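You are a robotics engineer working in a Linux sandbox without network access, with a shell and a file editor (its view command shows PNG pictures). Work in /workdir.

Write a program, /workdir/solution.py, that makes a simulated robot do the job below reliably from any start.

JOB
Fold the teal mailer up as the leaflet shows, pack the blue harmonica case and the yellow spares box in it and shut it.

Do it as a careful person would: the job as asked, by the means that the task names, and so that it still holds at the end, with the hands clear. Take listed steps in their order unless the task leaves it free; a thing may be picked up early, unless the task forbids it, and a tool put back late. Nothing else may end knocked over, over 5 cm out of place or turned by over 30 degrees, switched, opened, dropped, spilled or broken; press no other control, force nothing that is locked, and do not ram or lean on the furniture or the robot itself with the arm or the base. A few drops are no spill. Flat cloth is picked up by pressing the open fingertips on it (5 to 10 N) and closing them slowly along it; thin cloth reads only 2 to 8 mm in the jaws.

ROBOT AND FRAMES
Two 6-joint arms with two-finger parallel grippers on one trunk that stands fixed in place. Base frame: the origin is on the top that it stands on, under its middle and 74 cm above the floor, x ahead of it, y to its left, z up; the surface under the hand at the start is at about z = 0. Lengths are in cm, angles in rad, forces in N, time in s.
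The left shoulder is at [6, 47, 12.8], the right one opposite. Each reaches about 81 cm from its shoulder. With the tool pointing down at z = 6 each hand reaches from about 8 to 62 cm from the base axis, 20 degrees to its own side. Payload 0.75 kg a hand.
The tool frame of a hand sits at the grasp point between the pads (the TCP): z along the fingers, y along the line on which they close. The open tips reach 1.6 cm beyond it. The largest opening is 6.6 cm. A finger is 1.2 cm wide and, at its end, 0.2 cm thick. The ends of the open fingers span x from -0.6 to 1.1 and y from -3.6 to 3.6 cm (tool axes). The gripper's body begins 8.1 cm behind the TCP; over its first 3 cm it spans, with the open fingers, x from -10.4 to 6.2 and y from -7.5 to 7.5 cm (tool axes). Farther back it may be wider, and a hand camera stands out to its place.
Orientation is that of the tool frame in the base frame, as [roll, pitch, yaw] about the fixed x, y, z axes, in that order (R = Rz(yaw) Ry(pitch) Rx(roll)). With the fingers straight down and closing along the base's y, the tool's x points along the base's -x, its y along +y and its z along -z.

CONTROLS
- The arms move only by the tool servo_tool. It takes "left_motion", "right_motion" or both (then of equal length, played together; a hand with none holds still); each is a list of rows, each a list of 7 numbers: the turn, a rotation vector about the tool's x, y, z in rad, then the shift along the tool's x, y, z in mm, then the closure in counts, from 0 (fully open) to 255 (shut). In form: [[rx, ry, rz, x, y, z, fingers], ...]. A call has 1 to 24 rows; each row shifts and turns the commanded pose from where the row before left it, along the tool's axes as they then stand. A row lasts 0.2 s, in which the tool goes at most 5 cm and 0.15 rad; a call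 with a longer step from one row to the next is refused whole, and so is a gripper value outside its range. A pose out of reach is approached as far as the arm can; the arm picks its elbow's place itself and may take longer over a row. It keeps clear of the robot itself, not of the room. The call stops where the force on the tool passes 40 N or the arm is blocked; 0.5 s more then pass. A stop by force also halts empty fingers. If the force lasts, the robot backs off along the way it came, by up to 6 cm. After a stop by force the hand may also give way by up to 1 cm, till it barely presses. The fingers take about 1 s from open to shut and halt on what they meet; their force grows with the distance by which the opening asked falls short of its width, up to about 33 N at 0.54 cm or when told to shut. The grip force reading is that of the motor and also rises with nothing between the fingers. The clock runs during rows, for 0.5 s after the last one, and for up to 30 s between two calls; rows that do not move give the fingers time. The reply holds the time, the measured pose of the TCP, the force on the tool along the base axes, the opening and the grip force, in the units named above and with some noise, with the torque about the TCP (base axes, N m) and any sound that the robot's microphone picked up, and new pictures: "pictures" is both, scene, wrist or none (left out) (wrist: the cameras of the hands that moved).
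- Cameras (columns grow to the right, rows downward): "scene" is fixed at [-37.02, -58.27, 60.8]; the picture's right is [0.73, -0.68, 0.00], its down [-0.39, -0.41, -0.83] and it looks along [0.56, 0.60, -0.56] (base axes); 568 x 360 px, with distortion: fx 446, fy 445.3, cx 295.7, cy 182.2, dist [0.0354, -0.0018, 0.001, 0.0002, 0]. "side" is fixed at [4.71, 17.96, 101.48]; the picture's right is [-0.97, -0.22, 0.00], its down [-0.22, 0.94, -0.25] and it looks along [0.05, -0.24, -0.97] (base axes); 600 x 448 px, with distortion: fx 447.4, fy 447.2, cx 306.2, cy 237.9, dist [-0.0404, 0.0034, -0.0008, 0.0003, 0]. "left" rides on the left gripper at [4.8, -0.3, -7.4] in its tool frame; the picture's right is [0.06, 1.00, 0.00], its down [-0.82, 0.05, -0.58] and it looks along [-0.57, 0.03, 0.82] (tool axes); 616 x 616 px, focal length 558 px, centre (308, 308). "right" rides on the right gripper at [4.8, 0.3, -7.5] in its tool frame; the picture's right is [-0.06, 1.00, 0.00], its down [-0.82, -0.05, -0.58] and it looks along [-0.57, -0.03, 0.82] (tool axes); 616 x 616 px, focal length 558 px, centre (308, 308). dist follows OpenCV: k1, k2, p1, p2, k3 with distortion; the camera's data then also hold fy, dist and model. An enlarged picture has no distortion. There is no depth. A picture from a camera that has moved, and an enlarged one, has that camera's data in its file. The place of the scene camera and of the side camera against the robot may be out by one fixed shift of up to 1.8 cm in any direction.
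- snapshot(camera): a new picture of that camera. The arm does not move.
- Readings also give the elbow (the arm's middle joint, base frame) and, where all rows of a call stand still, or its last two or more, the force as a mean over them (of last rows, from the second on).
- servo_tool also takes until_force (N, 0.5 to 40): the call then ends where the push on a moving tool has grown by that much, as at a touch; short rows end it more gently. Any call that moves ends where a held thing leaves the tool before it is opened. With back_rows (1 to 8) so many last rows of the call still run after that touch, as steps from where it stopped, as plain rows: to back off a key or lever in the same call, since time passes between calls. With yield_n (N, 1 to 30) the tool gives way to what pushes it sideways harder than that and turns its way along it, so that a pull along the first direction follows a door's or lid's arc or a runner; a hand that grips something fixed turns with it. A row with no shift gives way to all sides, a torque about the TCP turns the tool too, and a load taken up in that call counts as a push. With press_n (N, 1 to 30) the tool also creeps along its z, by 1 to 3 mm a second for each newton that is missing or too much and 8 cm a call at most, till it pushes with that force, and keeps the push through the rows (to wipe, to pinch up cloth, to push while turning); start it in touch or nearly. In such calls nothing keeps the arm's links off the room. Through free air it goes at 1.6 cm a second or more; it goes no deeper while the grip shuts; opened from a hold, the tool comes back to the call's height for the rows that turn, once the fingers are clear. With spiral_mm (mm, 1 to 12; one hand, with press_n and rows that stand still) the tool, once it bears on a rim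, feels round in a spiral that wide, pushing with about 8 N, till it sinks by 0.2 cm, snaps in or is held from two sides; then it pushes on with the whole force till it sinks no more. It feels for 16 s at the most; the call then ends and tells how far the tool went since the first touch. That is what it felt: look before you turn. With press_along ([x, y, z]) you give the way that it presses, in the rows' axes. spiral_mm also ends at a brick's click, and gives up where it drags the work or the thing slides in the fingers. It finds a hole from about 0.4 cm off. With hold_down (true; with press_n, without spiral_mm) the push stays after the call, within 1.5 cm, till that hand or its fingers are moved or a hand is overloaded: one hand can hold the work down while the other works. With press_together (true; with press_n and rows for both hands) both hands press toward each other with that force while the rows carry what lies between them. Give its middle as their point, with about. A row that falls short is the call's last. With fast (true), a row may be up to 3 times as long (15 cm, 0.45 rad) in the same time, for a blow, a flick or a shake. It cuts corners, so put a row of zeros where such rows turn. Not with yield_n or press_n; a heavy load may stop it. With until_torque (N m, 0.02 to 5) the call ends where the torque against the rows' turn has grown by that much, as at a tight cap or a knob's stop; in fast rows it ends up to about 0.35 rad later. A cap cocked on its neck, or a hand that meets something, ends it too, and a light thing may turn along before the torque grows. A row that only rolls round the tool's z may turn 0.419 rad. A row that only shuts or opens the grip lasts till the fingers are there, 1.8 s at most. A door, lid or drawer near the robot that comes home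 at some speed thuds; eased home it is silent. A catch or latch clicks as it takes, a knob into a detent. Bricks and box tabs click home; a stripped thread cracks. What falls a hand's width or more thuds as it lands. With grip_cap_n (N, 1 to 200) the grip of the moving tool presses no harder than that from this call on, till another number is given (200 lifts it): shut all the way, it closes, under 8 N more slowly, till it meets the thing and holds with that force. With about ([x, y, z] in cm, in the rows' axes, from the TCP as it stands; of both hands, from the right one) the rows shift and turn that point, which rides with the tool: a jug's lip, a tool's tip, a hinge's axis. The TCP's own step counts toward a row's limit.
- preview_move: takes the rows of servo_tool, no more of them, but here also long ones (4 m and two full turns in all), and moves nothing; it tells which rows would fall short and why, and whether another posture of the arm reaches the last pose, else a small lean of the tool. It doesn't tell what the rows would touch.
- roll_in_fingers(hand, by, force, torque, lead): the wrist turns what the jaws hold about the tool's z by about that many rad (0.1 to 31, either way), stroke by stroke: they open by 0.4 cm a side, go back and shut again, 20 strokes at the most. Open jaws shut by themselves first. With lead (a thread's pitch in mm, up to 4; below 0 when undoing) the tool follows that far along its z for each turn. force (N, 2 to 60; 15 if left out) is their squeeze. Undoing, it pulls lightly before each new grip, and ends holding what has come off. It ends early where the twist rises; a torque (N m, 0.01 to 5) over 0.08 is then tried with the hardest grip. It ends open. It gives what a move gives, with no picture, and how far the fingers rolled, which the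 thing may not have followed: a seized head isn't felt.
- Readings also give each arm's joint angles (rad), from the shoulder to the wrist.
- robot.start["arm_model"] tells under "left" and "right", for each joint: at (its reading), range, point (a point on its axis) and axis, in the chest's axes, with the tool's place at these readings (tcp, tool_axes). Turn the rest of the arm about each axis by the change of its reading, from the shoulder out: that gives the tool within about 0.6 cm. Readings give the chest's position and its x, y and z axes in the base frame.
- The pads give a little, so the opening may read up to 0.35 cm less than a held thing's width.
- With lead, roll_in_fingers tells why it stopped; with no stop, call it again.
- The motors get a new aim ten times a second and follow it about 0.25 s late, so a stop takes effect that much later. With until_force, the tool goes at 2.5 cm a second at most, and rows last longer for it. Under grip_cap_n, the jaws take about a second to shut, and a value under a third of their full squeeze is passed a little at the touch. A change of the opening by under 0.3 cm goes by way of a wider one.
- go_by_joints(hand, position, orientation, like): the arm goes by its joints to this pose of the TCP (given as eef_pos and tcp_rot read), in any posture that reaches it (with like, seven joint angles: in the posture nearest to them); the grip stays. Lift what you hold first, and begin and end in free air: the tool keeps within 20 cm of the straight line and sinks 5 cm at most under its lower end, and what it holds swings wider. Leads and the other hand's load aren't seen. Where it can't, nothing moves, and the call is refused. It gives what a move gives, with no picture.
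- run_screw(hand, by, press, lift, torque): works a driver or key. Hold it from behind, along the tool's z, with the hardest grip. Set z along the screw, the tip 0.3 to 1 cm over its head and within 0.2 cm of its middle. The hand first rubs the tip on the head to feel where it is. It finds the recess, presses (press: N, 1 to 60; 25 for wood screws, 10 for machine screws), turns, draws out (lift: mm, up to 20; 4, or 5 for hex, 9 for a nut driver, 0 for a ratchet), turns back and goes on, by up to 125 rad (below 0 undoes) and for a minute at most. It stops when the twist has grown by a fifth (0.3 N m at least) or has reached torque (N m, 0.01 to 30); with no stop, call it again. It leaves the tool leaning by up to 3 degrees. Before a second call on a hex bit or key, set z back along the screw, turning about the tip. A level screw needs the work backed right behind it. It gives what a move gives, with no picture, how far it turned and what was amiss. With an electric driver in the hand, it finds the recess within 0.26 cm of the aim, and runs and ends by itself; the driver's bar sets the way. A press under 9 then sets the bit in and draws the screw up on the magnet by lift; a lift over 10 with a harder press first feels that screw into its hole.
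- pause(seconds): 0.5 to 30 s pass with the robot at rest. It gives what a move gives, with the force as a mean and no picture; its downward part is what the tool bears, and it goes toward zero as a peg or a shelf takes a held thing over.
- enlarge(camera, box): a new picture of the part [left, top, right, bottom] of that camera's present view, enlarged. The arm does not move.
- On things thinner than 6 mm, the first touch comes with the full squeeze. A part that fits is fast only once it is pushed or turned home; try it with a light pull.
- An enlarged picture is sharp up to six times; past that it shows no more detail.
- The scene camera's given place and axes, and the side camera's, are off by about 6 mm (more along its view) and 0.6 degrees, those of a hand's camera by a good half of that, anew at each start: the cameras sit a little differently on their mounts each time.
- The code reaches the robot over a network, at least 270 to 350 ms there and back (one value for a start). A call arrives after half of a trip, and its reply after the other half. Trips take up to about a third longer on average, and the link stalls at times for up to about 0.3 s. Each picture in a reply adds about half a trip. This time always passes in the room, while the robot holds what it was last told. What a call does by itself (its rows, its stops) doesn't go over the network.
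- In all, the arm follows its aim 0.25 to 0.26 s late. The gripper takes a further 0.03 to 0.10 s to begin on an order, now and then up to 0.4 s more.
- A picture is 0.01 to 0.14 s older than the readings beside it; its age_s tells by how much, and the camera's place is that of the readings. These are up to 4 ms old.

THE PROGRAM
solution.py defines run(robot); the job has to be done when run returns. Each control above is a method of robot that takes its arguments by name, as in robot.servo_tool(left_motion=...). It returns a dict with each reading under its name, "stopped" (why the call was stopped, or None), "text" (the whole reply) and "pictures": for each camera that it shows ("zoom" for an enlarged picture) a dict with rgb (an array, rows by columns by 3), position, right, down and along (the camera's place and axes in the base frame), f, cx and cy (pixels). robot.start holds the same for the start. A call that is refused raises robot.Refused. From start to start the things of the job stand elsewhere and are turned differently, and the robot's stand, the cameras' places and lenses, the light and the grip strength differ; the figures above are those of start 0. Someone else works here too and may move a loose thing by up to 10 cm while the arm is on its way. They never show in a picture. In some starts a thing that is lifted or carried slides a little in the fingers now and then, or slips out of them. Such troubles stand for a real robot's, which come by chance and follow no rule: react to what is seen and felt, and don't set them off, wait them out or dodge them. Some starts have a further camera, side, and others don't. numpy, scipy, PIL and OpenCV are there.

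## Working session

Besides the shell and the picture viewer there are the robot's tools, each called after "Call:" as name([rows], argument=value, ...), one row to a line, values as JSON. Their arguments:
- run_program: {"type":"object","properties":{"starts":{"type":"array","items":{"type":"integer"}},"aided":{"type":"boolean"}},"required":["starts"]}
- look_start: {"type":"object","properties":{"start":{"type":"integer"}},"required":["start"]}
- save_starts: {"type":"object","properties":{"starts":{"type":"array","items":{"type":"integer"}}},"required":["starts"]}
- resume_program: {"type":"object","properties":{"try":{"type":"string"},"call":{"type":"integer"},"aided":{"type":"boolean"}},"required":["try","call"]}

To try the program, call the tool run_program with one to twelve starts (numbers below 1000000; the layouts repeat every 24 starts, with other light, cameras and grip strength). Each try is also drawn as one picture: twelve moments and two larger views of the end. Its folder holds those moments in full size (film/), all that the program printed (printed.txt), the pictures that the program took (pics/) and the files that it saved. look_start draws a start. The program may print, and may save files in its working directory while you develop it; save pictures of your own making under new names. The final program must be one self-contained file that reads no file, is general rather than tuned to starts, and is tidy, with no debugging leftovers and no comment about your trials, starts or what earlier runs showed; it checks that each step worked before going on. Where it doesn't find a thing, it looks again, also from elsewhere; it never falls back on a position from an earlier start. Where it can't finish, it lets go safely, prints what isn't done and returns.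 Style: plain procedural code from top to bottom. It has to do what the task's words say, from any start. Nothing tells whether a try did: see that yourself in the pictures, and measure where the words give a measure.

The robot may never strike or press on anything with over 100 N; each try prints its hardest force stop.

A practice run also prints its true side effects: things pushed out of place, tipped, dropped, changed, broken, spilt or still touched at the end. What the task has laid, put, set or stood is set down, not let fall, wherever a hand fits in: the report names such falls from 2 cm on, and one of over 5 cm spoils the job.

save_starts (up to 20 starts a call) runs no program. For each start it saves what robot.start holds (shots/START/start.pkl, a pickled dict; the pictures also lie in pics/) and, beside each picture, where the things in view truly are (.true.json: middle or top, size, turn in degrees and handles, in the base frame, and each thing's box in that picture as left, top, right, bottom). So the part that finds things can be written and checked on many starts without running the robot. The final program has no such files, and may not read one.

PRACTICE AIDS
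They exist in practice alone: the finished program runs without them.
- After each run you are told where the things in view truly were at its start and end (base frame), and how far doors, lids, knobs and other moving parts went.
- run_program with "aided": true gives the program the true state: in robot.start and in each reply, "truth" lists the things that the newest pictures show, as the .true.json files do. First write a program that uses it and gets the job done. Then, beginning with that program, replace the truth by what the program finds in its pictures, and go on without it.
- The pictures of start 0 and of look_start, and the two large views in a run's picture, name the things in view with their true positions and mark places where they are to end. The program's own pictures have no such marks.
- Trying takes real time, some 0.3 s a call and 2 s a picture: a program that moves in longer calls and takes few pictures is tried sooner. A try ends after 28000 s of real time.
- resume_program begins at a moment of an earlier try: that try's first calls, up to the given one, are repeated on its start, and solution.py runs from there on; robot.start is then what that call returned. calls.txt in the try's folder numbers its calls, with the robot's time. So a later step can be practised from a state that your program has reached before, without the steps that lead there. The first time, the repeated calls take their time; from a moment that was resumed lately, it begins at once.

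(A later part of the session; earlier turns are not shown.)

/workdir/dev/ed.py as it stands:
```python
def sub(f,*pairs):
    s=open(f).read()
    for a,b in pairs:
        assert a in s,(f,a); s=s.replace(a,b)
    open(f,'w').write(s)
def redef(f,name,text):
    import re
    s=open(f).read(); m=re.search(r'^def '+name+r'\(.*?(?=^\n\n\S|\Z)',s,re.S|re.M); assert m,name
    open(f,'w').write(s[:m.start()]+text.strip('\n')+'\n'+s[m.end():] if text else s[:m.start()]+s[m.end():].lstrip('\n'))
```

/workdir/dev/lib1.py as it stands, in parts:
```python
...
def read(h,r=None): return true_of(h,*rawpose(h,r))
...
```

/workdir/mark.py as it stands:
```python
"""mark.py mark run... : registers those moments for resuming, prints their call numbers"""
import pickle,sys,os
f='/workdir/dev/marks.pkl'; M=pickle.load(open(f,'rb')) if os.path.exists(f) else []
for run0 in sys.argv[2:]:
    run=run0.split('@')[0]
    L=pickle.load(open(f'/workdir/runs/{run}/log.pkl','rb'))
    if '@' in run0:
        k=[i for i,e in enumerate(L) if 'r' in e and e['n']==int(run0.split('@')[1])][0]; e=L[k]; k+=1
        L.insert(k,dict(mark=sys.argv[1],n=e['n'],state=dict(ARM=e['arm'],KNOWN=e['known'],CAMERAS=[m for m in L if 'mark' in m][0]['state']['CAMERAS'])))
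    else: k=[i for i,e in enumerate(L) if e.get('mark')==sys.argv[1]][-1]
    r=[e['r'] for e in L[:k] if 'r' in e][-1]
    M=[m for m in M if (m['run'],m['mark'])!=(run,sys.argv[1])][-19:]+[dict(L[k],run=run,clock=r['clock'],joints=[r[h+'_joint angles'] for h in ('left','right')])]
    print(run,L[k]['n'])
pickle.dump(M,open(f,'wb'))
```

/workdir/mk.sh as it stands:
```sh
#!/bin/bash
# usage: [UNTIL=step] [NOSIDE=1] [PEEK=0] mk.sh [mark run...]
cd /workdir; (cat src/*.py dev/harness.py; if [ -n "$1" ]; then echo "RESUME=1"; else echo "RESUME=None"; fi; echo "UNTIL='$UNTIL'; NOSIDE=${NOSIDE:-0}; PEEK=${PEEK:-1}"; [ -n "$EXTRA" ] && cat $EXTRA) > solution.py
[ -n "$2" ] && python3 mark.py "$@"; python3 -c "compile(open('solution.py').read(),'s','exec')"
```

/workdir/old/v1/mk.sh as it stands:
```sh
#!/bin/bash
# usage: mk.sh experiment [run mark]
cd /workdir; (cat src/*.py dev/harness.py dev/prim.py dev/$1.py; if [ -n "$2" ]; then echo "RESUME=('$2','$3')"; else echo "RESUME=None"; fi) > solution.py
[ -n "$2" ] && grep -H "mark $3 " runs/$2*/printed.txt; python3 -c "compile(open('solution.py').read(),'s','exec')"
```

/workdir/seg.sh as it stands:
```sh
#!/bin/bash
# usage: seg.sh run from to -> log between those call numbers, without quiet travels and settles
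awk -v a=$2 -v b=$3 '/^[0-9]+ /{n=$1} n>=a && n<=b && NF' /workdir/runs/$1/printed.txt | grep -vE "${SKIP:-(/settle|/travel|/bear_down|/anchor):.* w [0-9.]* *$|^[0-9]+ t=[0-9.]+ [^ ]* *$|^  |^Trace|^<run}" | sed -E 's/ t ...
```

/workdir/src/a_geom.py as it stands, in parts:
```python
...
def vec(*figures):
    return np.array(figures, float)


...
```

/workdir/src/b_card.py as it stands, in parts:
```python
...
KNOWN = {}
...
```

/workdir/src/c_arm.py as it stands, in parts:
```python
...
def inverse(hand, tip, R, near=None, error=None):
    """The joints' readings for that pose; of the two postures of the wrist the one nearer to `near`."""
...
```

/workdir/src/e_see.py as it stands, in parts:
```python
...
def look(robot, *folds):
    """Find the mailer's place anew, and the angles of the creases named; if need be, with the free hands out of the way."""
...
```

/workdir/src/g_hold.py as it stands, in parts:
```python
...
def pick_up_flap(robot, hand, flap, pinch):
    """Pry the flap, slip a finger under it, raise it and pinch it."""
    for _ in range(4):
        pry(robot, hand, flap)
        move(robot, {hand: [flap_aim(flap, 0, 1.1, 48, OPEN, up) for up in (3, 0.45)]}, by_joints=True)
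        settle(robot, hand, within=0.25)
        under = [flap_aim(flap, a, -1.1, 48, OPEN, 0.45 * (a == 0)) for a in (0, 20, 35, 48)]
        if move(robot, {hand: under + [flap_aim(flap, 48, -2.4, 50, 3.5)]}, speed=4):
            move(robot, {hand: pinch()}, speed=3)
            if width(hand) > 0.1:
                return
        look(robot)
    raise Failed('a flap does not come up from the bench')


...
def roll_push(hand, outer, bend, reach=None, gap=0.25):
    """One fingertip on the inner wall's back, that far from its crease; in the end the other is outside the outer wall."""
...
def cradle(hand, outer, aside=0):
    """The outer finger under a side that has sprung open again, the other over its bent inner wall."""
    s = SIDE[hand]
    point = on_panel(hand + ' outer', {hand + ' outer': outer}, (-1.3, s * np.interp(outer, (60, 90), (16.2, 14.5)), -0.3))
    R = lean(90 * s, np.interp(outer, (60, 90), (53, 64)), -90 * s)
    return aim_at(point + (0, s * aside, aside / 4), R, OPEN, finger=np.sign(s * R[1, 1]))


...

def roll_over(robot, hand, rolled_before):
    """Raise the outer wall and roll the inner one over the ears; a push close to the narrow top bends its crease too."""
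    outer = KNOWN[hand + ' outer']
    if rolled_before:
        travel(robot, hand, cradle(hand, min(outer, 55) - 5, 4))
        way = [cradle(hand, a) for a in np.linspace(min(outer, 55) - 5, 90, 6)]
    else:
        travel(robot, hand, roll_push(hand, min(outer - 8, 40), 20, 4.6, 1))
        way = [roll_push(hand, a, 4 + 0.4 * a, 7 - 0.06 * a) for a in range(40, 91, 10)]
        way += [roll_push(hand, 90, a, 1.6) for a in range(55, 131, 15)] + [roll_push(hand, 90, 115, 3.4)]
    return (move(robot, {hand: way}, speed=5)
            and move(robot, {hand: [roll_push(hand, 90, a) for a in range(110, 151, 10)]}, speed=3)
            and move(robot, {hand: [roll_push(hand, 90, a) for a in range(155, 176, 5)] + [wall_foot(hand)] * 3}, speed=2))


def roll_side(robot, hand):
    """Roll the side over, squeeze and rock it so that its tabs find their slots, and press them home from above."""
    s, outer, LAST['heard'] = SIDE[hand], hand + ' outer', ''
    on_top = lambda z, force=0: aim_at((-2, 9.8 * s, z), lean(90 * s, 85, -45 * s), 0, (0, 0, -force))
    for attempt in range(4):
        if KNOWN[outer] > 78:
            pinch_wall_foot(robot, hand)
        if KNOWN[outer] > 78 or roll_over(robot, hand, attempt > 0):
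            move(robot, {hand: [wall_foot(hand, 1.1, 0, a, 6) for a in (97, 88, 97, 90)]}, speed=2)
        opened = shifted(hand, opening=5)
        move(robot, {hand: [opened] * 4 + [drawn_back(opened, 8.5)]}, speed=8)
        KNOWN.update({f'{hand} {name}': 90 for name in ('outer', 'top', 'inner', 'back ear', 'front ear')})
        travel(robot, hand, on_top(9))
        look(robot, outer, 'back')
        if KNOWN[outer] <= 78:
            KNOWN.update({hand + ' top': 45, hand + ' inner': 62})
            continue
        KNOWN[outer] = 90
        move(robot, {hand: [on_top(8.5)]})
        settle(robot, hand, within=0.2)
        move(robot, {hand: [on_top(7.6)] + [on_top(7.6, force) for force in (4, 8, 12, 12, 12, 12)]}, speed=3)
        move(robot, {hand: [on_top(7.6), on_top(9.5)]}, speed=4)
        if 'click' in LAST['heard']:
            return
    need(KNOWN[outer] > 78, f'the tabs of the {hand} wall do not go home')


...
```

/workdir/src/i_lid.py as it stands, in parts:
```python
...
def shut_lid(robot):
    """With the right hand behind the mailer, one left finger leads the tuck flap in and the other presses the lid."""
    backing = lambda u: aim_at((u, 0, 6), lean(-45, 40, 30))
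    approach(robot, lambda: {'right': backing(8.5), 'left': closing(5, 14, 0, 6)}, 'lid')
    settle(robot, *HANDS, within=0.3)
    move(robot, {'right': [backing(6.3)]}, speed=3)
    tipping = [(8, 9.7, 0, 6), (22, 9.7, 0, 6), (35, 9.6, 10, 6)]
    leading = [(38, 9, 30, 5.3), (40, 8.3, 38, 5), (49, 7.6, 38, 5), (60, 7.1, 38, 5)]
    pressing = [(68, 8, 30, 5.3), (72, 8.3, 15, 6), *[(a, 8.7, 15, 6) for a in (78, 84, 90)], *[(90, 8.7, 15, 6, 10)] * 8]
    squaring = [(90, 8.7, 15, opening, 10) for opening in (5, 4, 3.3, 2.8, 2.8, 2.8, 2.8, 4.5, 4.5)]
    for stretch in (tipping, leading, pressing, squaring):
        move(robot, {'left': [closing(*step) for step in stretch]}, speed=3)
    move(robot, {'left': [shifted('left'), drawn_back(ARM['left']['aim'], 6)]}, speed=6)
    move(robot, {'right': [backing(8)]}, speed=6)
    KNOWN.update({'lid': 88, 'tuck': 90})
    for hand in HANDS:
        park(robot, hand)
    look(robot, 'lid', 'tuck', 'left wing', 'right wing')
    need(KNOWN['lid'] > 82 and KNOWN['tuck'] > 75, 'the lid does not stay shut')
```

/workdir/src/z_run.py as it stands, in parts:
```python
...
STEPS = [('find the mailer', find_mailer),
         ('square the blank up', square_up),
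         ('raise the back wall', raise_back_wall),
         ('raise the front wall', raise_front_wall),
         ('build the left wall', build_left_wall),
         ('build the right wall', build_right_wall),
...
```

```bash
cd /workdir && cat > /tmp/s.py <<'E'
exec(open('dev/ed.py').read())
sub('src/g_hold.py',
("""        way = [roll_push(hand, a, 4 + 0.4 * a, 7 - 0.06 * a) for a in range(40, 91, 10)]
        way += [roll_push(hand, 90, a, 1.6) for a in range(55, 131, 15)] + [roll_push(hand, 90, 115, 3.4)]
""","""        way = [roll_push(hand, a, 30, 1.2) for a in range(50, 91, 10)]
        way += [roll_push(hand, 90, a, reach) for a, reach in ((50, 1.3), (70, 1.5), (90, 1.8), (110, 2.2), (115, 3.4))]
"""))
E
python3 - < /tmp/s.py; cat > /tmp/extra.py <<'E'
_move=move
def move(robot,ways,**k):
    if sys._getframe(1).f_code.co_name=='roll_over' and k.get('speed')==5:
        (h,w),=ways.items(); return all([_move(robot,{h:[a]},**k) for a in w])
    return _move(robot,ways,**k)
def build_right_wall(robot): roll_side(robot,'right')
STEPS[5]=('x',build_right_wall)
E
grep -E "^(27[6-9]|28[0-2]) " runs/048_start30/printed.txt | cut -c1-100; EXTRA=/tmp/extra.py UNTIL=build_right_wall ./mk.sh build_left_wall 048_start30@276
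```

```text
276 t=580.3 build_right_wall/slide:819 | l 1.3 9.8 1.1 e -1 -2 -2 F -12 14 6 w 0.84 >> place:25.4 -3
281 t=591.1 roll_over/travel:468 | r -0.6 -27.3 11.8 e 8 -27 74 F 9 4 3 w 6.61 
282 t=593.4 roll_over/travel:468 | r -1.2 -24.5 4.7 e 1 -0 3 F 3 -1 8 w 6.61 >> RFE:84 
048_start30 276
```

Call:
resume_program(try="048_start30", call=276, aided=true)

```text
start 30: the program ran to its end; ended at 733 s after 87 calls; force stops 2, the hardest at 49 N; side effects: harp mailer left side is still touched; harp mailer left inner is still touched; picture: runs/049_start30/film.png
truly, at the start (base frame, cm): teal mailer middle [12.6, -20.5, 0.2], turned -127.0 degrees; blue harmonica case middle [8.1, 26.2, 1.8], turned -1.0 degrees; teal mailer inside top [12.9, -20.8, 0.3], turned -127.0 degrees; yellow spares box middle [7.9, 19.0, 1.3], turned -1.0 degrees; teal mailer left inner wall middle [25.8, -3.1, 0.2], turned to 0.0 degrees (shut 90.0, open 0.0); teal mailer left wall top middle [23.4, -6.2, 0.2], turned to 0.0 degrees (shut 90.0, open 0.0); teal mailer left outer wall middle [21.0, -9.4, 0.2], turned to -0.0 degrees (shut 90.0, open 0.0); teal mailer left back ear middle [27.4, -16.1, 0.2], turned to 0.0 degrees (shut 90.0, open 0.0); teal mailer left front ear middle [12.8, -5.0, 0.2], turned to -0.0 degrees (shut 90.0, open 0.0); teal mailer left lid wing middle [34.4, -22.1, 0.2], turned to 0.0 degrees (shut 90.0, open 0.0); teal mailer back wall middle [20.0, -26.1, 0.2], turned to -0.0 degrees (shut 90.0, open 0.0); mailer leaflet middle [55.6, -11.4, 13.3], turned -94.0 degrees; teal mailer lid middle [27.2, -31.7, 0.2], turned to -0.0 degrees (shut 90.0, open 0.0); red patch lead middle [41.2, 24.2, 0.3]; teal mailer tuck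 flap middle [34.2, -37.0, 0.2], turned to -0.0 degrees (shut 90.0, open 0.0); teal mailer front wall middle [5.2, -14.9, 0.2], turned to 0.0 degrees (shut 90.0, open 0.0)
truly, at the end (base frame, cm): teal mailer middle [25.3, -2.7, 0.3], turned -100.0 degrees; blue harmonica case middle [8.1, 26.2, 1.8], turned -1.0 degrees; teal mailer inside top [25.7, -2.7, 0.4], turned -100.0 degrees; yellow spares box middle [7.9, 19.0, 1.3], turned -1.0 degrees; teal mailer left outer wall middle [27.1, 7.5, 4.1], turned to 89.7 degrees (shut 90.0, open 0.0); teal mailer left inner wall middle [27.0, 6.9, 4.1], turned to 91.4 degrees (shut 90.0, open 0.0); teal mailer right wall top middle [23.6, -12.6, 7.5], turned to 85.5 degrees (shut 90.0, open 0.0); teal mailer left wall top middle [27.0, 7.1, 7.7], turned to 89.0 degrees (shut 90.0, open 0.0); teal mailer right front ear middle [20.4, -12.0, 3.7], turned to 89.5 degrees (shut 90.0, open 0.0); teal mailer right inner wall middle [23.6, -12.2, 3.9], turned to 93.9 degrees (shut 90.0, open 0.0); teal mailer right outer wall middle [23.5, -12.9, 3.8], turned to 89.6 degrees (shut 90.0, open 0.0); teal mailer right back ear middle [26.9, -13.2, 3.9], turned to 89.5 degrees (shut 90.0, open 0.0); teal mailer right lid wing middle [29.8, -15.7, 12.8], turned to 0.2 degrees (shut 90.0, open 0.0); teal mailer front wall middle [19.7, -1.7, 3.9], turned to 88.8 degrees (shut 90.0, open 0.0); teal mailer back wall middle [31.2, -3.7, 3.9], turned to 85.4 degrees (shut 90.0, open 0.0); teal mailer left lid wing middle [33.9, 7.8, 13.1], turned to 1.0 degrees (shut 90.0, open 0.0)
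truly, parts that move: teal mailer left inner wall turns from 90 (shut) to 0 (open) degrees: 0 at the start, 0 to 91.6 on the way, 91.4 at the end; teal mailer left wall top turns from 90 (shut) to 0 (open) degrees: 0 at the start, 0 to 89.6 on the way, 89 at the end; teal mailer left outer wall turns from 90 (shut) to 0 (open) degrees: -0 at the start, -0 to 90.3 on the way, 89.7 at the end; teal mailer left back ear turns from 90 (shut) to 0 (open) degrees: 0 at the start, 0 to 89.9 on the way, 89.5 at the end; teal mailer left front ear turns from 90 (shut) to 0 (open) degrees: -0 at the start, -0 to -0 on the way, -0 at the end; teal mailer left lid wing turns from 90 (shut) to 0 (open) degrees: 0 at the start, 0 to 1.3 on the way, 1 at the end; teal mailer back wall turns from 90 (shut) to 0 (open) degrees: -0 at the start, -0 to 85.5 on the way, 85.4 at the end; teal mailer lid turns from 90 (shut) to 0 (open) degrees: -0 at the start, -0.4 to 0.5 on the way, -0.4 at the end
```

```bash
cd /workdir; R=$(ls runs | tail -1); ./seg.sh $R 260 310 | grep -E "roll_|SEE|FAIL|stop|mark"
```

```text
279 roll_over:1070 | r -1.1 -21.8 5.1 e 2 -31 -8 F -8 -8 2 w 6.57 >> RO:40 RI:30 right hand out of reach, approached as far as the arm can: row 4 (row 4: joint 6 at its end (1 is at the shoulder); sho
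281 roll_over:1070 | r -1.1 -21.7 5.1 e 2 -43 -17 F -2 -4 -2 w 6.57 right hand out of reach, approached as far as the arm can: row 1 (row 1: joint 6 at its end (1 is at the shoulder); short by 0.7 cm 
283 roll_over:1070 | r -1.1 -21.4 5.2 e 2 -56 -21 F -2 -5 2 w 6.57 right hand out of reach, approached as far as the arm can: row 1 (row 1: joint 6 at its end (1 is at the shoulder); short by 0.6 cm a
285 roll_over:1070 | r -1.1 -21.1 5.3 e 2 -67 -23 F -3 -3 1 w 6.57 >> RO:44 right hand out of reach, approached as far as the arm can: row 1 (row 1: joint 6 at its end (1 is at the shoulder); short by
287 roll_over:1070 | r -1.2 -20.9 5.4 e 1 -82 -23 F -2 -4 -1 w 6.57 right hand out of reach, approached as far as the arm can: row 1 (row 1: joint 6 at its end (1 is at the shoulder); short by 0.7 cm 
289 roll_over:1070 | r -1.2 -20.7 5.4 e 1 -86 -21 F -2 -4 0 w 6.57 right hand out of reach, approached as far as the arm can: row 1 (row 1: joint 6 at its end (1 is at the shoulder); short by 0.6 cm a
291 roll_over:1070 | r -1.1 -20.4 5.5 e 2 -89 -17 F -4 -6 2 w 6.57 right hand out of reach, approached as far as the arm can: row 1 (row 1: joint 6 at its end (1 is at the shoulder); short by 0.6 cm a
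293 roll_over:1070 | r -1.1 -20.1 5.6 e 2 -91 -9 F -5 -5 2 w 6.57 >> RO:48 right hand out of reach, approached as far as the arm can: row 1 (row 1: joint 6 at its end (1 is at the shoulder); short by 
295 roll_over:1070 | r -1.1 -19.5 5.3 e 2 -89 -4 F -10 -9 2 w 6.57 right hand out of reach, approached as far as the arm can: row 2 (row 2: joint 6 at its end (1 is at the shoulder); short by 1.1 cm a
297 roll_over:1070 | r -1.1 -19.1 5.3 e 2 -96 4 F -4 -8 2 w 6.57 >> RO:53 right hand out of reach, approached as far as the arm can: row 1 (row 1: joint 6 at its end (1 is at the shoulder); short by 0
299 roll_over:1071 | r -1.1 -19.0 5.3 e 2 -103 26 F -6 -5 -1 w 5.97 right hand out of reach, approached as far as the arm can: row 1 (row 1: joint 6 at its end (1 is at the shoulder); short by 0.4 cm 
301 roll_over:1071 | r -1.0 -18.9 5.4 e 3 -102 27 F 6 1 0 w 4.79 right hand out of reach, approached as far as the arm can: row 1 (row 1: joint 6 at its end (1 is at the shoulder); short by 3.8 cm and
303 roll_over:1072 | r -1.0 -18.8 5.4 e 3 -88 41 F -2 -4 1 w 3.69 >> RO:48 right hand out of reach, approached as far as the arm can: row 1 (row 1: joint 6 at its end (1 is at the shoulder); short by 
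305 roll_over:1072 | r -0.9 -18.8 5.4 e 4 -87 41 F 5 1 -2 w 3.69 right hand out of reach, approached as far as the arm can: row 1 (row 1: joint 6 at its end (1 is at the shoulder); short by 2.5 cm and
307 roll_side:1083 | r -0.8 -18.7 5.4 e 5 -86 43 F -0 -2 1 w 0.00 >> RO:39 right hand out of reach, approached as far as the arm can: row 1 (row 1: joint 6 at its end (1 is at the shoulder); short by 
309 roll_side:1083 | r -0.7 -18.6 5.4 e 6 -85 43 F 5 1 1 w 0.00 right hand out of reach, approached as far as the arm can: row 1 (row 1: joint 6 at its end (1 is at the shoulder); short by 2.1 cm and 
```

```bash
cd /workdir && W=150 ./seg.sh 049_start30 311 400 | grep -E "roll_|SEE|FAIL|stop|mark"; ./mk.sh; cat > /tmp/s.py <<'E'
from dry import *
L=pickle.load(open('runs/049_start30/log.pkl','rb'))
for e in L:
    if 'r' in e and e['n'] in (278,279,283,297): print(e['n'],e['r']['right_joint angles'],e['arm']['right']['q'].round(2),e['known']['right arm'].round(3))
for h,pl in (('left',(23,-17,0)),('right',(26,-3,-10)),('right',(26,-3,-16)),('right',(26,0,-14))):
    KNOWN.update(place=vec(*pl)); print(h,pl)
    for a in (roll_push(h,25,20,4.6,1),roll_push(h,40,20,4.6),roll_push(h,50,30,1.2),roll_push(h,70,30,1.2),roll_push(h,90,90,1.8),cradle(h,45)): print('  ',inverse(h,*a[:2]).round(2))
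E
python3 - < /tmp/s.py
```

```text
311 roll_side:1085 | r -0.8 -19.4 6.7 e 4 35 -61 F -0 2 -11 w 5.02 >> RO:50 right hand out of reach, approached as far as the arm can: row 6 (row 6: j
SEE40 roll_side:1088 [25.8 -3.2 -11.1] d -0.3 -0.3 -17.2 err 0.4 -0.0 -0.1 fit 205 270 B=85/85 RBE=90/83 RFE=90/84 RO=30/31
321 roll_over:1070 | r -1.2 -13.5 4.1 e 1 -4 -3 F -8 -29 10 w 6.61 >> RO:24 RI:32 place:25.7 -2.8 -11.0 
322 roll_over:1070 | r -1.2 -12.5 5.9 e 1 -1 3 F -2 -7 -6 w 6.61 >> RO:38 RI:20 
323 roll_over:1070 | r -1.2 -11.5 6.9 e 1 0 3 F -2 -5 -8 w 6.61 >> RO:49 RT:-5 RI:12 
324 roll_over:1070 | r -1.2 -10.1 7.8 e 1 2 7 F -9 -18 10 w 6.61 >> RO:63 RI:0 
325 roll_over:1070 | r -1.2 -8.8 6.7 e 1 0 1 F -6 -13 2 w 6.61 >> RBE:89 RO:89 RT:-11 RI:-38 
326 roll_over:1070 | r -1.1 -7.3 7.6 e 2 3 17 F -11 -28 22 w 6.61 >> RBE:99 RFE:109 RT:8 RI:-45 
327 roll_over:1071 | r -1.2 -7.1 7.6 e 1 16 49 F 4 5 8 w 6.04 >> RT:0 RI:-32 stopped in row 3 (right hand): force 40 N
329 roll_over:1071 | l -0.8 10.6 1.1 e 6 4 -2 F 13 -13 0 w 0.84 >> RBE:91 RFE:94 
331 roll_side:1085 | r -1.3 -10.8 15.2 e -0 0 -1 F -0 0 -12 w 5.02 >> RBE:88 RFE:88 RO:78 RI:-5 place:25.4 -3.0 -10.0 
332 travel:468 | r -1.9 -9.0 13.9 e 1 8 49 F -2 -2 -3 w 1.48 >> RT:22 RI:15 place:25.3 -2.8 -12.0 stopped in row 9 (right hand): force 49 N
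336 travel:468 | r -2.0 -9.6 9.0 e -0 2 0 F -1 -3 -2 w 0.00 >> RBE:83 RFE:84 RO:40 RT:54 RI:59 place:25.0 -3.0 -11.0 stopped in row 2 (right hand): th
337 anchor:231 | l -1.4 10.1 1.2 e -0 0 0 F 0 2 0 w 0.84 stopped (right hand): the held thing left the tool; the commanded pose is now the measured on
SEE61 roll_side:1088 [25.4 -3.0 -11.1] d -0.3 0.2 0.0 err 0.4 -0.1 -0.1 fit 174 228 B=85/85 RBE=90/83 RO=41/40
345 roll_over:1070 | r -1.3 -12.4 5.5 e -0 1 1 F -6 -11 5 w 6.61 >> RBE:95 RO:66 RT:55 RI:59 
346 roll_over:1070 | r -1.3 -11.8 6.3 e -0 1 1 F -0 0 -9 w 6.61 >> RBE:87 RO:73 RT:47 RI:50 
347 roll_over:1070 | r -1.3 -11.1 6.8 e 0 -0 -2 F -6 -10 -1 w 6.61 >> RO:79 RT:42 RI:45 
348 roll_over:1070 | r -1.3 -9.8 6.7 e 0 0 -3 F -6 -12 0 w 6.61 >> RO:88 
349 roll_over:1070 | r -1.3 -8.6 6.3 e -0 0 -2 F -6 -12 -1 w 6.61 
350 roll_over:1070 | r -1.3 -7.6 5.6 e 0 -0 -2 F -5 -12 -0 w 6.61 >> RT:49 RI:52 place:25.2 -2.6 -10.0 
351 roll_over:1071 | r -1.3 -8.5 2.5 e -0 2 -2 F -5 -13 1 w 4.03 >> RT:68 RI:85 
352 roll_over:1072 | r -1.3 -9.7 1.4 e -0 4 1 F 6 17 2 w 0.80 >> RI:112 
353 roll_side:1083 | r -1.4 -9.7 1.3 e -1 3 2 F 6 14 8 w 0.84 >> RT:76 RI:104 
354 roll_side:1085 | r -1.4 -9.9 9.2 e -1 1 -4 F -1 -1 -9 w 4.98 
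SEE74 roll_side:1088 [25.7 -2.6 -10.3] d 0.3 0.3 0.8 err 0.4 0.1 -0.3 fit 166 262 TILT(1, 0.2) B=84/85 RO=89/90
360 roll_side:1093 | r -2.1 -9.9 8.3 e -1 -1 -2 F -7 -12 -2 w 0.00 
362 roll_side:1095 | r -1.9 -9.6 7.7 e 1 2 1 F 2 4 24 w 0.00 >> RT:85 RI:95 heard: click, click
363 roll_side:1096 | r -2.0 -9.8 9.3 e 0 -0 -2 F -1 -1 -10 w 0.00 
=== mark build_right_wall at call 363
278 [0.412, -0.145, 0.0, 2.438, 0.632, 0.836, 2.965] [ 0.41 -0.15  2.45  0.64  0.83  2.96] [-0.01  0.   -0.01  0.03 -0.01  0.02 -0.05 -0.01 -0.01]
279 [0.513, -0.133, 0.0, 2.402, 0.635, 0.798, 3.058] [ 0.62 -0.12  2.35  0.6   0.78 -3.08] [-0.01  0.   -0.01  0.03 -0.01  0.02 -0.05 -0.01 -0.01]
283 [0.522, -0.133, 0.0, 2.4, 0.644, 0.791, 3.058] [ 0.71 -0.1   2.27  0.56  0.79 -2.95] [-0.01  0.   -0.01  0.03 -0.01  0.02 -0.05 -0.01 -0.01]
297 [0.592, -0.115, 0.0, 2.391, 0.695, 0.733, 3.061] [ 0.88  0.07  2.16  0.57  0.66 -2.83] [-0.01  0.   -0.01  0.03 -0.01  0.02 -0.05 -0.01 -0.01]
left (23, -17, 0)
   [ 1.09  0.11  2.11  0.45  0.52 -2.4 ]
   [ 1.12  0.12  1.98  0.35  0.63 -2.26]
   [ 1.16  0.23  1.89  0.34  0.6  -2.23]
   [ 1.19  0.29  1.75  0.29  0.67 -2.14]
   [ 1.23  0.43  1.55  0.25  0.71 -2.06]
   [ 1.19  0.36  1.75  0.51  0.47 -2.33]
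right (26, -3, -10)
   [ 0.69 -0.44  2.69  0.58  0.59 -2.72]
   [ 0.78 -0.44  2.57  0.46  0.66 -2.5 ]
   [ 0.87 -0.3   2.52  0.48  0.54 -2.47]
   [ 0.93 -0.25  2.42  0.41  0.56 -2.34]
   [ 1.01 -0.08  2.28  0.37  0.51 -2.24]
   [ 0.95 -0.14  2.44  0.83  0.36 -2.74]
right (26, -3, -16)
   [ 0.9  -0.51  2.74  0.39  0.49 -2.27]
   [ 0.96 -0.5   2.6   0.28  0.59 -2.1 ]
   [ 1.01 -0.33  2.55  0.29  0.47 -2.09]
   [ 1.04 -0.27  2.44  0.24  0.51 -2.  ]
   [ 1.09 -0.1   2.3   0.21  0.47 -1.94]
   [ 1.06 -0.16  2.46  0.6   0.25 -2.35]
right (26, 0, -14)
   [ 0.94 -0.39  2.66  0.41  0.46 -2.29]
   [ 0.99 -0.39  2.53  0.3   0.56 -2.12]
   [ 1.04 -0.24  2.47  0.31  0.46 -2.11]
   [ 1.07 -0.18  2.35  0.25  0.51 -2.02]
   [ 1.11 -0.02  2.2   0.22  0.49 -1.95]
   [ 1.08 -0.08  2.37  0.6   0.26 -2.35]
```

```bash
cd /workdir && cat > /tmp/s.py <<'E'
exec(open('dev/ed.py').read())
sub('src/g_hold.py',
("def roll_over(robot, hand, rolled_before):","def roll_over(robot, hand):"),
("    if rolled_before:\n","    if KNOWN[hand + ' top'] + KNOWN[hand + ' inner'] > 72:\n"),
("roll_over(robot, hand, attempt > 0)","roll_over(robot, hand)"),
("for attempt in range(4):\n        if KNOWN[outer] > 78","for _ in range(4):\n        if KNOWN[outer] > 78"),
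("""            KNOWN.update({hand + ' top': 45, hand + ' inner': 62})
""","""            KNOWN.update({hand + ' top': 35, hand + ' inner': 70})
            look(robot, outer, hand + ' inner')
"""))
E
python3 - < /tmp/s.py; sed -i "s/def build_right_wall(robot): roll_side/def build_right_wall(robot): KNOWN['place']=vec(26,-3,-10); look(robot); roll_side/" /tmp/extra.py;  EXTRA=/tmp/extra.py UNTIL=build_right_wall ./mk.sh x
```

```text
(no output)
```

Call:
resume_program(try="048_start30", call=276, aided=true)

```text
start 30: the program ran to its end; ended at 634 s after 30 calls; force stops 0; side effects: harp mailer left side is still touched; harp mailer left inner is still touched; picture: runs/050_start30/film.png
truly, at the start (base frame, cm): teal mailer middle [12.6, -20.5, 0.2], turned -127.0 degrees; blue harmonica case middle [8.1, 26.2, 1.8], turned -1.0 degrees; teal mailer inside top [12.9, -20.8, 0.3], turned -127.0 degrees; yellow spares box middle [7.9, 19.0, 1.3], turned -1.0 degrees; teal mailer left inner wall middle [25.8, -3.1, 0.2], turned to 0.0 degrees (shut 90.0, open 0.0); teal mailer left wall top middle [23.4, -6.2, 0.2], turned to 0.0 degrees (shut 90.0, open 0.0); teal mailer left outer wall middle [21.0, -9.4, 0.2], turned to -0.0 degrees (shut 90.0, open 0.0); teal mailer left back ear middle [27.4, -16.1, 0.2], turned to 0.0 degrees (shut 90.0, open 0.0); teal mailer left front ear middle [12.8, -5.0, 0.2], turned to -0.0 degrees (shut 90.0, open 0.0); teal mailer left lid wing middle [34.4, -22.1, 0.2], turned to 0.0 degrees (shut 90.0, open 0.0); teal mailer back wall middle [20.0, -26.1, 0.2], turned to -0.0 degrees (shut 90.0, open 0.0); mailer leaflet middle [55.6, -11.4, 13.3], turned -94.0 degrees; teal mailer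 lid middle [27.2, -31.7, 0.2], turned to -0.0 degrees (shut 90.0, open 0.0); red patch lead middle [41.2, 24.2, 0.3]; teal mailer tuck flap middle [34.2, -37.0, 0.2], turned to -0.0 degrees (shut 90.0, open 0.0); teal mailer front wall middle [5.2, -14.9, 0.2], turned to 0.0 degrees (shut 90.0, open 0.0)
truly, at the end (base frame, cm): teal mailer middle [25.6, -3.1, 0.2], turned -100.0 degrees; blue harmonica case middle [8.1, 26.2, 1.8], turned -1.0 degrees; teal mailer inside top [26.0, -3.1, 0.3], turned -100.0 degrees; yellow spares box middle [7.9, 19.0, 1.3], turned -1.0 degrees; teal mailer left outer wall middle [27.4, 7.1, 3.8], turned to 90.0 degrees (shut 90.0, open 0.0); teal mailer left inner wall middle [27.3, 6.5, 3.9], turned to 91.2 degrees (shut 90.0, open 0.0); teal mailer right wall top middle [23.8, -12.9, 7.5], turned to 85.8 degrees (shut 90.0, open 0.0); teal mailer left wall top middle [27.3, 6.8, 7.5], turned to 89.2 degrees (shut 90.0, open 0.0); teal mailer right front ear middle [20.7, -12.4, 3.7], turned to 89.5 degrees (shut 90.0, open 0.0); teal mailer right inner wall middle [23.9, -12.6, 3.9], turned to 93.6 degrees (shut 90.0, open 0.0); teal mailer right outer wall middle [23.8, -13.3, 3.8], turned to 89.6 degrees (shut 90.0, open 0.0); teal mailer right back ear middle [27.2, -13.5, 3.9], turned to 89.5 degrees (shut 90.0, open 0.0); teal mailer right lid wing middle [30.0, -16.0, 12.9], turned to 0.2 degrees (shut 90.0, open 0.0); teal mailer front wall middle [20.0, -2.1, 3.8], turned to 89.2 degrees (shut 90.0, open 0.0); teal mailer back wall middle [31.4, -4.1, 3.8], turned to 85.5 degrees (shut 90.0, open 0.0); teal mailer left lid wing middle [34.1, 7.5, 12.9], turned to 1.1 degrees (shut 90.0, open 0.0)
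truly, parts that move: teal mailer left inner wall turns from 90 (shut) to 0 (open) degrees: 0 at the start, 0 to 91.4 on the way, 91.2 at the end; teal mailer left wall top turns from 90 (shut) to 0 (open) degrees: 0 at the start, 0 to 89.2 on the way, 89.2 at the end; teal mailer left outer wall turns from 90 (shut) to 0 (open) degrees: -0 at the start, -0 to 90.1 on the way, 90 at the end; teal mailer left back ear turns from 90 (shut) to 0 (open) degrees: 0 at the start, 0 to 89.7 on the way, 89.6 at the end; teal mailer left front ear turns from 90 (shut) to 0 (open) degrees: -0 at the start, -0 to -0 on the way, -0 at the end; teal mailer left lid wing turns from 90 (shut) to 0 (open) degrees: 0 at the start, 0 to 1.2 on the way, 1.1 at the end; teal mailer back wall turns from 90 (shut) to 0 (open) degrees: -0 at the start, -0 to 85.5 on the way, 85.5 at the end; teal mailer lid turns from 90 (shut) to 0 (open) degrees: -0 at the start, -0 to 0.4 on the way, 0.4 at the end
```

```bash
cd /workdir; R=$(ls runs | tail -1); W=150 ./seg.sh $R 260 310 | grep -E "roll_|SEE|FAIL|stop|mark"
```

```text
283 roll_over:1070 | r -1.4 -18.9 5.7 e -1 -1 -2 F -6 -11 0 w 6.57 >> RO:49 RI:32 
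284 roll_over:1070 | r -1.3 -17.4 6.5 e -0 -1 -3 F -7 -11 -3 w 6.57 >> RO:60 
285 roll_over:1070 | r -1.3 -16.0 7.0 e -0 -2 -3 F -6 -11 -3 w 6.57 >> RBE:86 RFE:88 RO:70 
286 roll_over:1070 | r -1.4 -14.5 7.3 e -1 -2 -3 F -6 -12 -2 w 6.57 >> RO:80 
287 roll_over:1070 | r -1.3 -12.9 7.4 e -0 -1 -3 F -6 -12 0 w 6.57 >> RBE:90 RO:90 
288 roll_over:1070 | r -1.4 -12.4 7.1 e -1 -3 -3 F -6 -17 3 w 6.54 >> RT:14 RI:44 
289 roll_over:1070 | r -1.3 -11.7 7.0 e -0 -2 -1 F -5 -15 4 w 6.57 >> RT:28 RI:48 
290 roll_over:1070 | r -1.3 -10.9 6.4 e -0 0 -1 F -3 -10 5 w 6.61 >> RT:43 
291 roll_over:1070 | r -1.3 -10.4 5.8 e -0 2 2 F -2 -7 6 w 6.61 >> RT:54 RI:52 
292 roll_over:1070 | r -1.4 -9.5 4.8 e -1 -0 -1 F -4 -11 4 w 6.61 >> RT:63 
293 roll_over:1071 | r -1.4 -8.5 2.5 e -1 1 -2 F -6 -13 0 w 3.88 >> RT:93 RI:58 
294 roll_over:1072 | r -1.4 -9.8 2.0 e -1 2 7 F 3 8 13 w 0.84 >> RT:70 RI:110 
295 roll_side:1083 | r -1.3 -9.8 1.8 e -0 2 7 F 2 9 15 w 0.84 >> RT:80 RI:100 heard: click, click
296 roll_side:1085 | r -1.5 -10.0 9.2 e -2 1 -4 F -0 -1 -10 w 5.02 
SEE19 roll_side:1088 [26.0 -3.0 -10.3] d 0.2 0.1 -0.7 err 0.4 0.1 -0.3 fit 184 254 B=85/86 RO=90/90
302 roll_side:1094 | r -2.2 -9.8 8.4 e -2 -0 -1 F 1 1 6 w 0.00 
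305 roll_side:1096 | r -1.9 -9.6 7.7 e 1 2 1 F 2 6 28 w 0.00 >> RT:86 RI:94 
306 roll_side:1097 | r -2.0 -9.8 9.2 e -0 -0 -3 F -1 0 -10 w 0.00 
=== mark build_right_wall at call 306
```

```bash
cd /workdir && sed -i 's/\*\[(90, 8.7, 15, 6, 10)\] \* 8\]/*[(90, 8.7, 15, 6, 7)] * 8]/; s/(90, 8.7, 15, opening, 10)/(90, 8.7, 15, opening, 7)/' src/i_lid.py && grep -n "8.7" src/i_lid.py && ./mk.sh && cat > sum.sh <<'E'
#!/bin/bash
# usage: sum.sh batch -> per try: marks reached and anything unusual
for d in /workdir/runs/$1_*; do echo "# $(basename $d) $(grep -c '=== mark' $d/printed.txt) steps"; grep -E "FAILED|REFUSED|stopped|out of reach|Error|thud|leant|BAD" $d/printed.txt | sed -E 's/ t=[0-9.]+//; s/(raise|build)_(back|front|left|right)_wall\///; s/ \| [lr] .* w [0-9.]+//; s/approached as far as the arm can: row [0-9]+//; s/; the commanded.*//' | cut -c1-${W:-170} | head -${N:-6}; done
E
chmod +x sum.sh
```

```text
112:    pressing = [(68, 8, 30, 5.3), (72, 8.3, 15, 6), *[(a, 8.7, 15, 6) for a in (78, 84, 90)], *[(90, 8.7, 15, 6, 7)] * 8]
113:    squaring = [(90, 8.7, 15, opening, 7) for opening in (5, 4, 3.3, 2.8, 2.8, 2.8, 2.8, 4.5, 4.5)]
```

Call:
run_program(starts=[49,26,31,33,34,35,39,40,42,67,44,56], aided=true)

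```text
start 49: the program ran to its end; ended at 997 s after 502 calls; force stops 0; side effects: none; picture: runs/051_start49/film.png
truly, at the start (base frame, cm): teal mailer middle [5.3, -17.5, 0.2], turned -75.0 degrees; blue harmonica case middle [7.8, 24.4, 1.8], turned 1.0 degrees; teal mailer inside top [5.7, -17.4, 0.3], turned -75.0 degrees; yellow spares box middle [7.9, 17.2, 1.3], turned 1.0 degrees; teal mailer left lid wing middle [20.1, -1.3, 0.2], turned to 0.0 degrees (shut 90.0, open 0.0); teal mailer tuck flap middle [31.7, -10.6, 0.2], turned to -0.0 degrees (shut 90.0, open 0.0); teal mailer lid middle [23.2, -12.8, 0.2], turned to -0.0 degrees (shut 90.0, open 0.0); teal mailer left back ear middle [11.0, -3.0, 0.2], turned to 0.0 degrees (shut 90.0, open 0.0); mailer leaflet middle [50.9, -14.8, 13.3], turned -98.0 degrees; teal mailer back wall middle [14.4, -15.1, 0.2], turned to -0.0 degrees (shut 90.0, open 0.0); teal mailer right lid wing middle [26.2, -24.3, 0.2], turned to 0.0 degrees (shut 90.0, open 0.0); red patch lead middle [36.2, 24.2, 0.3]; blue plug middle [45.9, -52.8, 0.6], turned -90.0 degrees; red plug middle [45.9, 21.9, 0.6], turned -90.0 degrees; blue patch lead middle [36.2, -55.1, 0.3]; trackball ball middle [23.1, -52.9, 3.1], turned 84.0 degrees
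truly, at the end (base frame, cm): teal mailer middle [24.8, -2.5, 0.2], turned -92.0 degrees; blue harmonica case middle [23.6, -2.6, 1.7], turned 88.0 degrees; teal mailer inside top [25.2, -2.5, 0.3], turned -92.0 degrees; yellow spares box middle [28.3, -2.2, 1.2], turned 89.0 degrees; teal mailer left wall top middle [25.1, 7.6, 7.5], turned to 86.2 degrees (shut 90.0, open 0.0); teal mailer left outer wall middle [25.1, 7.9, 3.8], turned to 89.6 degrees (shut 90.0, open 0.0); teal mailer left lid wing middle [25.3, 6.8, 4.5], turned to 89.2 degrees (shut 90.0, open 0.0); teal mailer left back ear middle [28.2, 7.5, 3.6], turned to 89.5 degrees (shut 90.0, open 0.0); teal mailer left inner wall middle [25.1, 7.2, 3.9], turned to 93.3 degrees (shut 90.0, open 0.0); teal mailer left front ear middle [21.9, 7.6, 3.7], turned to 89.5 degrees (shut 90.0, open 0.0); red patch lead middle [36.2, 24.2, 0.3]; trackball ball middle [23.1, -52.9, 3.1], turned 84.0 degrees; teal mailer lid middle [24.9, -2.5, 7.2], turned to 91.8 degrees (shut 90.0, open 0.0); small white dish middle [23.1, -52.9, 1.0], turned -96.0 degrees; red plug middle [45.9, 21.9, 0.6], turned -90.0 degrees; teal mailer right wall top middle [24.6, -12.5, 7.5], turned to 89.7 degrees (shut 90.0, open 0.0)
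truly, parts that move: teal mailer left lid wing turns from 90 (shut) to 0 (open) degrees: 0 at the start, -9.2 to 106.1 on the way, 89.2 at the end; teal mailer tuck flap turns from 90 (shut) to 0 (open) degrees: -0 at the start, -1.2 to 113.6 on the way, 87.9 at the end; teal mailer lid turns from 90 (shut) to 0 (open) degrees: -0 at the start, -1.5 to 91.8 on the way, 91.8 at the end; teal mailer left back ear turns from 90 (shut) to 0 (open) degrees: 0 at the start, -43.3 to 144.6 on the way, 89.5 at the end; teal mailer back wall turns from 90 (shut) to 0 (open) degrees: -0 at the start, -0 to 150 on the way, 90.7 at the end; teal mailer right lid wing turns from 90 (shut) to 0 (open) degrees: 0 at the start, -0.3 to 107.1 on the way, 89.2 at the end; teal mailer right back ear turns from 90 (shut) to 0 (open) degrees: 0 at the start, -34.5 to 144.6 on the way, 89.5 at the end; teal mailer right inner wall turns from 90 (shut) to 0 (open) degrees: 0 at the start, 0 to 100.6 on the way, 89.7 at the end

start 26: the program ran to its end; ended at 906 s after 447 calls; force stops 0; side effects: none; picture: runs/051_start26/film.png
truly, at the start (base frame, cm): teal mailer middle [5.2, -18.7, 0.2], turned -89.0 degrees; blue harmonica case middle [18.1, 23.7, 1.8], turned -1.0 degrees; teal mailer inside top [5.6, -18.7, 0.3], turned -89.0 degrees; yellow spares box middle [18.0, 16.5, 1.3], turned -1.0 degrees; teal mailer left lid wing middle [23.5, -6.6, 0.2], turned to 0.0 degrees (shut 90.0, open 0.0); red patch lead middle [41.2, 24.2, 0.3]; teal mailer tuck flap middle [32.5, -18.5, 0.2], turned to -0.0 degrees (shut 90.0, open 0.0); teal mailer lid middle [23.7, -18.6, 0.2], turned to -0.0 degrees (shut 90.0, open 0.0); goods tray middle [18.1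, 20.1, 0.6], turned -91.0 degrees; red plug middle [50.9, 21.9, 0.6], turned -90.0 degrees; teal mailer right lid wing middle [23.7, -30.5, 0.2], turned to 0.0 degrees (shut 90.0, open 0.0); teal mailer left back ear middle [14.3, -6.1, 0.2], turned to 0.0 degrees (shut 90.0, open 0.0); teal mailer back wall middle [14.6, -18.6, 0.2], turned to -0.0 degrees (shut 90.0, open 0.0); mailer leaflet middle [55.6, -17.2, 13.3], turned -79.0 degrees; red plug middle [50.9, 26.4, 0.6], turned -90.0 degrees; teal mailer right back ear middle [14.5, -31.2, 0.2], turned to 0.0 degrees (shut 90.0, open 0.0)
truly, at the end (base frame, cm): teal mailer middle [25.2, -3.2, 0.2], turned -89.0 degrees; blue harmonica case middle [24.0, -3.1, 1.7], turned 91.0 degrees; teal mailer inside top [25.6, -3.2, 0.3], turned -89.0 degrees; yellow spares box middle [28.7, -2.8, 1.2], turned 91.0 degrees; teal mailer left wall top middle [24.9, 6.8, 7.5], turned to 84.6 degrees (shut 90.0, open 0.0); teal mailer left outer wall middle [24.9, 7.1, 3.8], turned to 89.6 degrees (shut 90.0, open 0.0); teal mailer left lid wing middle [25.1, 6.0, 4.5], turned to 89.2 degrees (shut 90.0, open 0.0); teal mailer left back ear middle [28.0, 6.8, 3.6], turned to 89.5 degrees (shut 90.0, open 0.0); teal mailer left inner wall middle [24.9, 6.4, 3.9], turned to 94.8 degrees (shut 90.0, open 0.0); teal mailer left front ear middle [21.8, 6.7, 3.7], turned to 89.5 degrees (shut 90.0, open 0.0); goods tray middle [18.1, 20.1, 0.6], turned -91.0 degrees; red patch lead middle [41.2, 24.2, 0.3]; trackball ball middle [43.5, -45.7, 3.1], turned 86.0 degrees; teal mailer lid middle [25.2, -3.2, 7.2], turned to 91.4 degrees (shut 90.0, open 0.0); teal mailer right wall top middle [25.4, -13.2, 7.5], turned to 83.5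 degrees (shut 90.0, open 0.0); small white dish middle [43.5, -45.7, 1.0], turned -94.0 degrees
truly, parts that move: teal mailer left lid wing turns from 90 (shut) to 0 (open) degrees: 0 at the start, -9.9 to 106.3 on the way, 89.2 at the end; teal mailer tuck flap turns from 90 (shut) to 0 (open) degrees: -0 at the start, -0 to 111.2 on the way, 88.3 at the end; teal mailer lid turns from 90 (shut) to 0 (open) degrees: -0 at the start, -1.6 to 91.6 on the way, 91.4 at the end; teal mailer right lid wing turns from 90 (shut) to 0 (open) degrees: 0 at the start, -0.7 to 106.7 on the way, 89.2 at the end; teal mailer left back ear turns from 90 (shut) to 0 (open) degrees: 0 at the start, -43.6 to 143.7 on the way, 89.5 at the end; teal mailer back wall turns from 90 (shut) to 0 (open) degrees: -0 at the start, -0 to 150.4 on the way, 91 at the end; teal mailer right back ear turns from 90 (shut) to 0 (open) degrees: 0 at the start, -37.2 to 148.9 on the way, 89.5 at the end; teal mailer right wall top turns from 90 (shut) to 0 (open) degrees: 0 at the start, -0.4 to 92.2 on the way, 83.5 at the end

start 31: the program ran to its end; ended at 959 s after 479 calls; force stops 0; side effects: none; picture: runs/051_start31/film.png
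truly, at the start (base frame, cm): teal mailer middle [6.5, -17.9, 0.2], turned -71.0 degrees; blue harmonica case middle [8.1, 23.8, 1.8], turned -7.0 degrees; teal mailer inside top [6.9, -17.7, 0.3], turned -71.0 degrees; yellow spares box middle [7.3, 16.6, 1.3], turned -7.0 degrees; teal mailer left lid wing middle [20.1, -0.7, 0.2], turned to 0.0 degrees (shut 90.0, open 0.0); teal mailer tuck flap middle [32.3, -9.1, 0.2], turned to -0.0 degrees (shut 90.0, open 0.0); teal mailer lid middle [24.0, -11.9, 0.2], turned to -0.0 degrees (shut 90.0, open 0.0); teal mailer left back ear middle [11.2, -3.1, 0.2], turned to 0.0 degrees (shut 90.0, open 0.0); teal mailer back wall middle [15.3, -14.9, 0.2], turned to -0.0 degrees (shut 90.0, open 0.0); mailer leaflet middle [56.7, -3.8, 13.3], turned -96.0 degrees; teal mailer right lid wing middle [27.8, -23.2, 0.2], turned to 0.0 degrees (shut 90.0, open 0.0); teal mailer right back ear middle [19.2, -26.8, 0.2], turned to 0.0 degrees (shut 90.0, open 0.0); trackball ball middle [22.4, -55.1, 3.1], turned 74.0 degrees; blue patch lead middle [41.2, -55.1, 0.3]; teal mailer right inner wall middle [13.5, -38.6, 0.2], turned to 0.0 degrees (shut 90.0, open 0.0); teal mailer left outer wall middle [2.0, -4.6, 0.2], turned to -0.0 degrees (shut 90.0, open 0.0)
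truly, at the end (base frame, cm): teal mailer middle [24.0, -3.5, 0.2], turned -90.0 degrees; blue harmonica case middle [22.9, -3.5, 1.7], turned -90.0 degrees; teal mailer inside top [24.4, -3.5, 0.3], turned -90.0 degrees; yellow spares box middle [27.5, -3.5, 1.2], turned -90.0 degrees; teal mailer left wall top middle [23.9, 6.5, 7.5], turned to 84.2 degrees (shut 90.0, open 0.0); teal mailer left outer wall middle [23.9, 6.8, 3.8], turned to 89.7 degrees (shut 90.0, open 0.0); teal mailer left lid wing middle [24.1, 5.7, 4.5], turned to 89.2 degrees (shut 90.0, open 0.0); teal mailer left back ear middle [27.0, 6.5, 3.6], turned to 89.5 degrees (shut 90.0, open 0.0); teal mailer left inner wall middle [23.9, 6.1, 3.9], turned to 95.2 degrees (shut 90.0, open 0.0); teal mailer left front ear middle [20.8, 6.5, 3.7], turned to 89.5 degrees (shut 90.0, open 0.0); trackball ball middle [22.4, -55.1, 3.1], turned 74.0 degrees; red patch lead middle [41.2, 24.2, 0.3]; teal mailer lid middle [24.0, -3.5, 7.2], turned to 91.6 degrees (shut 90.0, open 0.0); small white dish middle [22.4, -55.1, 1.0], turned -106.0 degrees; teal mailer right wall top middle [24.0, -13.6, 7.5], turned to 88.8 degrees (shut 90.0, open 0.0); goods tray middle [7.7, 20.2, 0.6], turned -97.0 degrees
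truly, parts that move: teal mailer left lid wing turns from 90 (shut) to 0 (open) degrees: 0 at the start, -10.7 to 105.6 on the way, 89.2 at the end; teal mailer tuck flap turns from 90 (shut) to 0 (open) degrees: -0 at the start, -0 to 116.4 on the way, 88 at the end; teal mailer lid turns from 90 (shut) to 0 (open) degrees: -0 at the start, -1.6 to 91.6 on the way, 91.6 at the end; teal mailer left back ear turns from 90 (shut) to 0 (open) degrees: 0 at the start, -43.3 to 142.2 on the way, 89.5 at the end; teal mailer back wall turns from 90 (shut) to 0 (open) degrees: -0 at the start, -0 to 148.6 on the way, 90.8 at the end; teal mailer right lid wing turns from 90 (shut) to 0 (open) degrees: 0 at the start, -1 to 105.9 on the way, 89.2 at the end; teal mailer right back ear turns from 90 (shut) to 0 (open) degrees: 0 at the start, -29 to 143.7 on the way, 89.5 at the end; teal mailer right inner wall turns from 90 (shut) to 0 (open) degrees: 0 at the start, 0 to 108.4 on the way, 90.6 at the end

start 33: the program ran to its end; ended at 587 s after 298 calls; force stops 0; side effects: harp mailer left side is still touched; harp mailer left inner is still touched; picture: runs/051_start33/film.png
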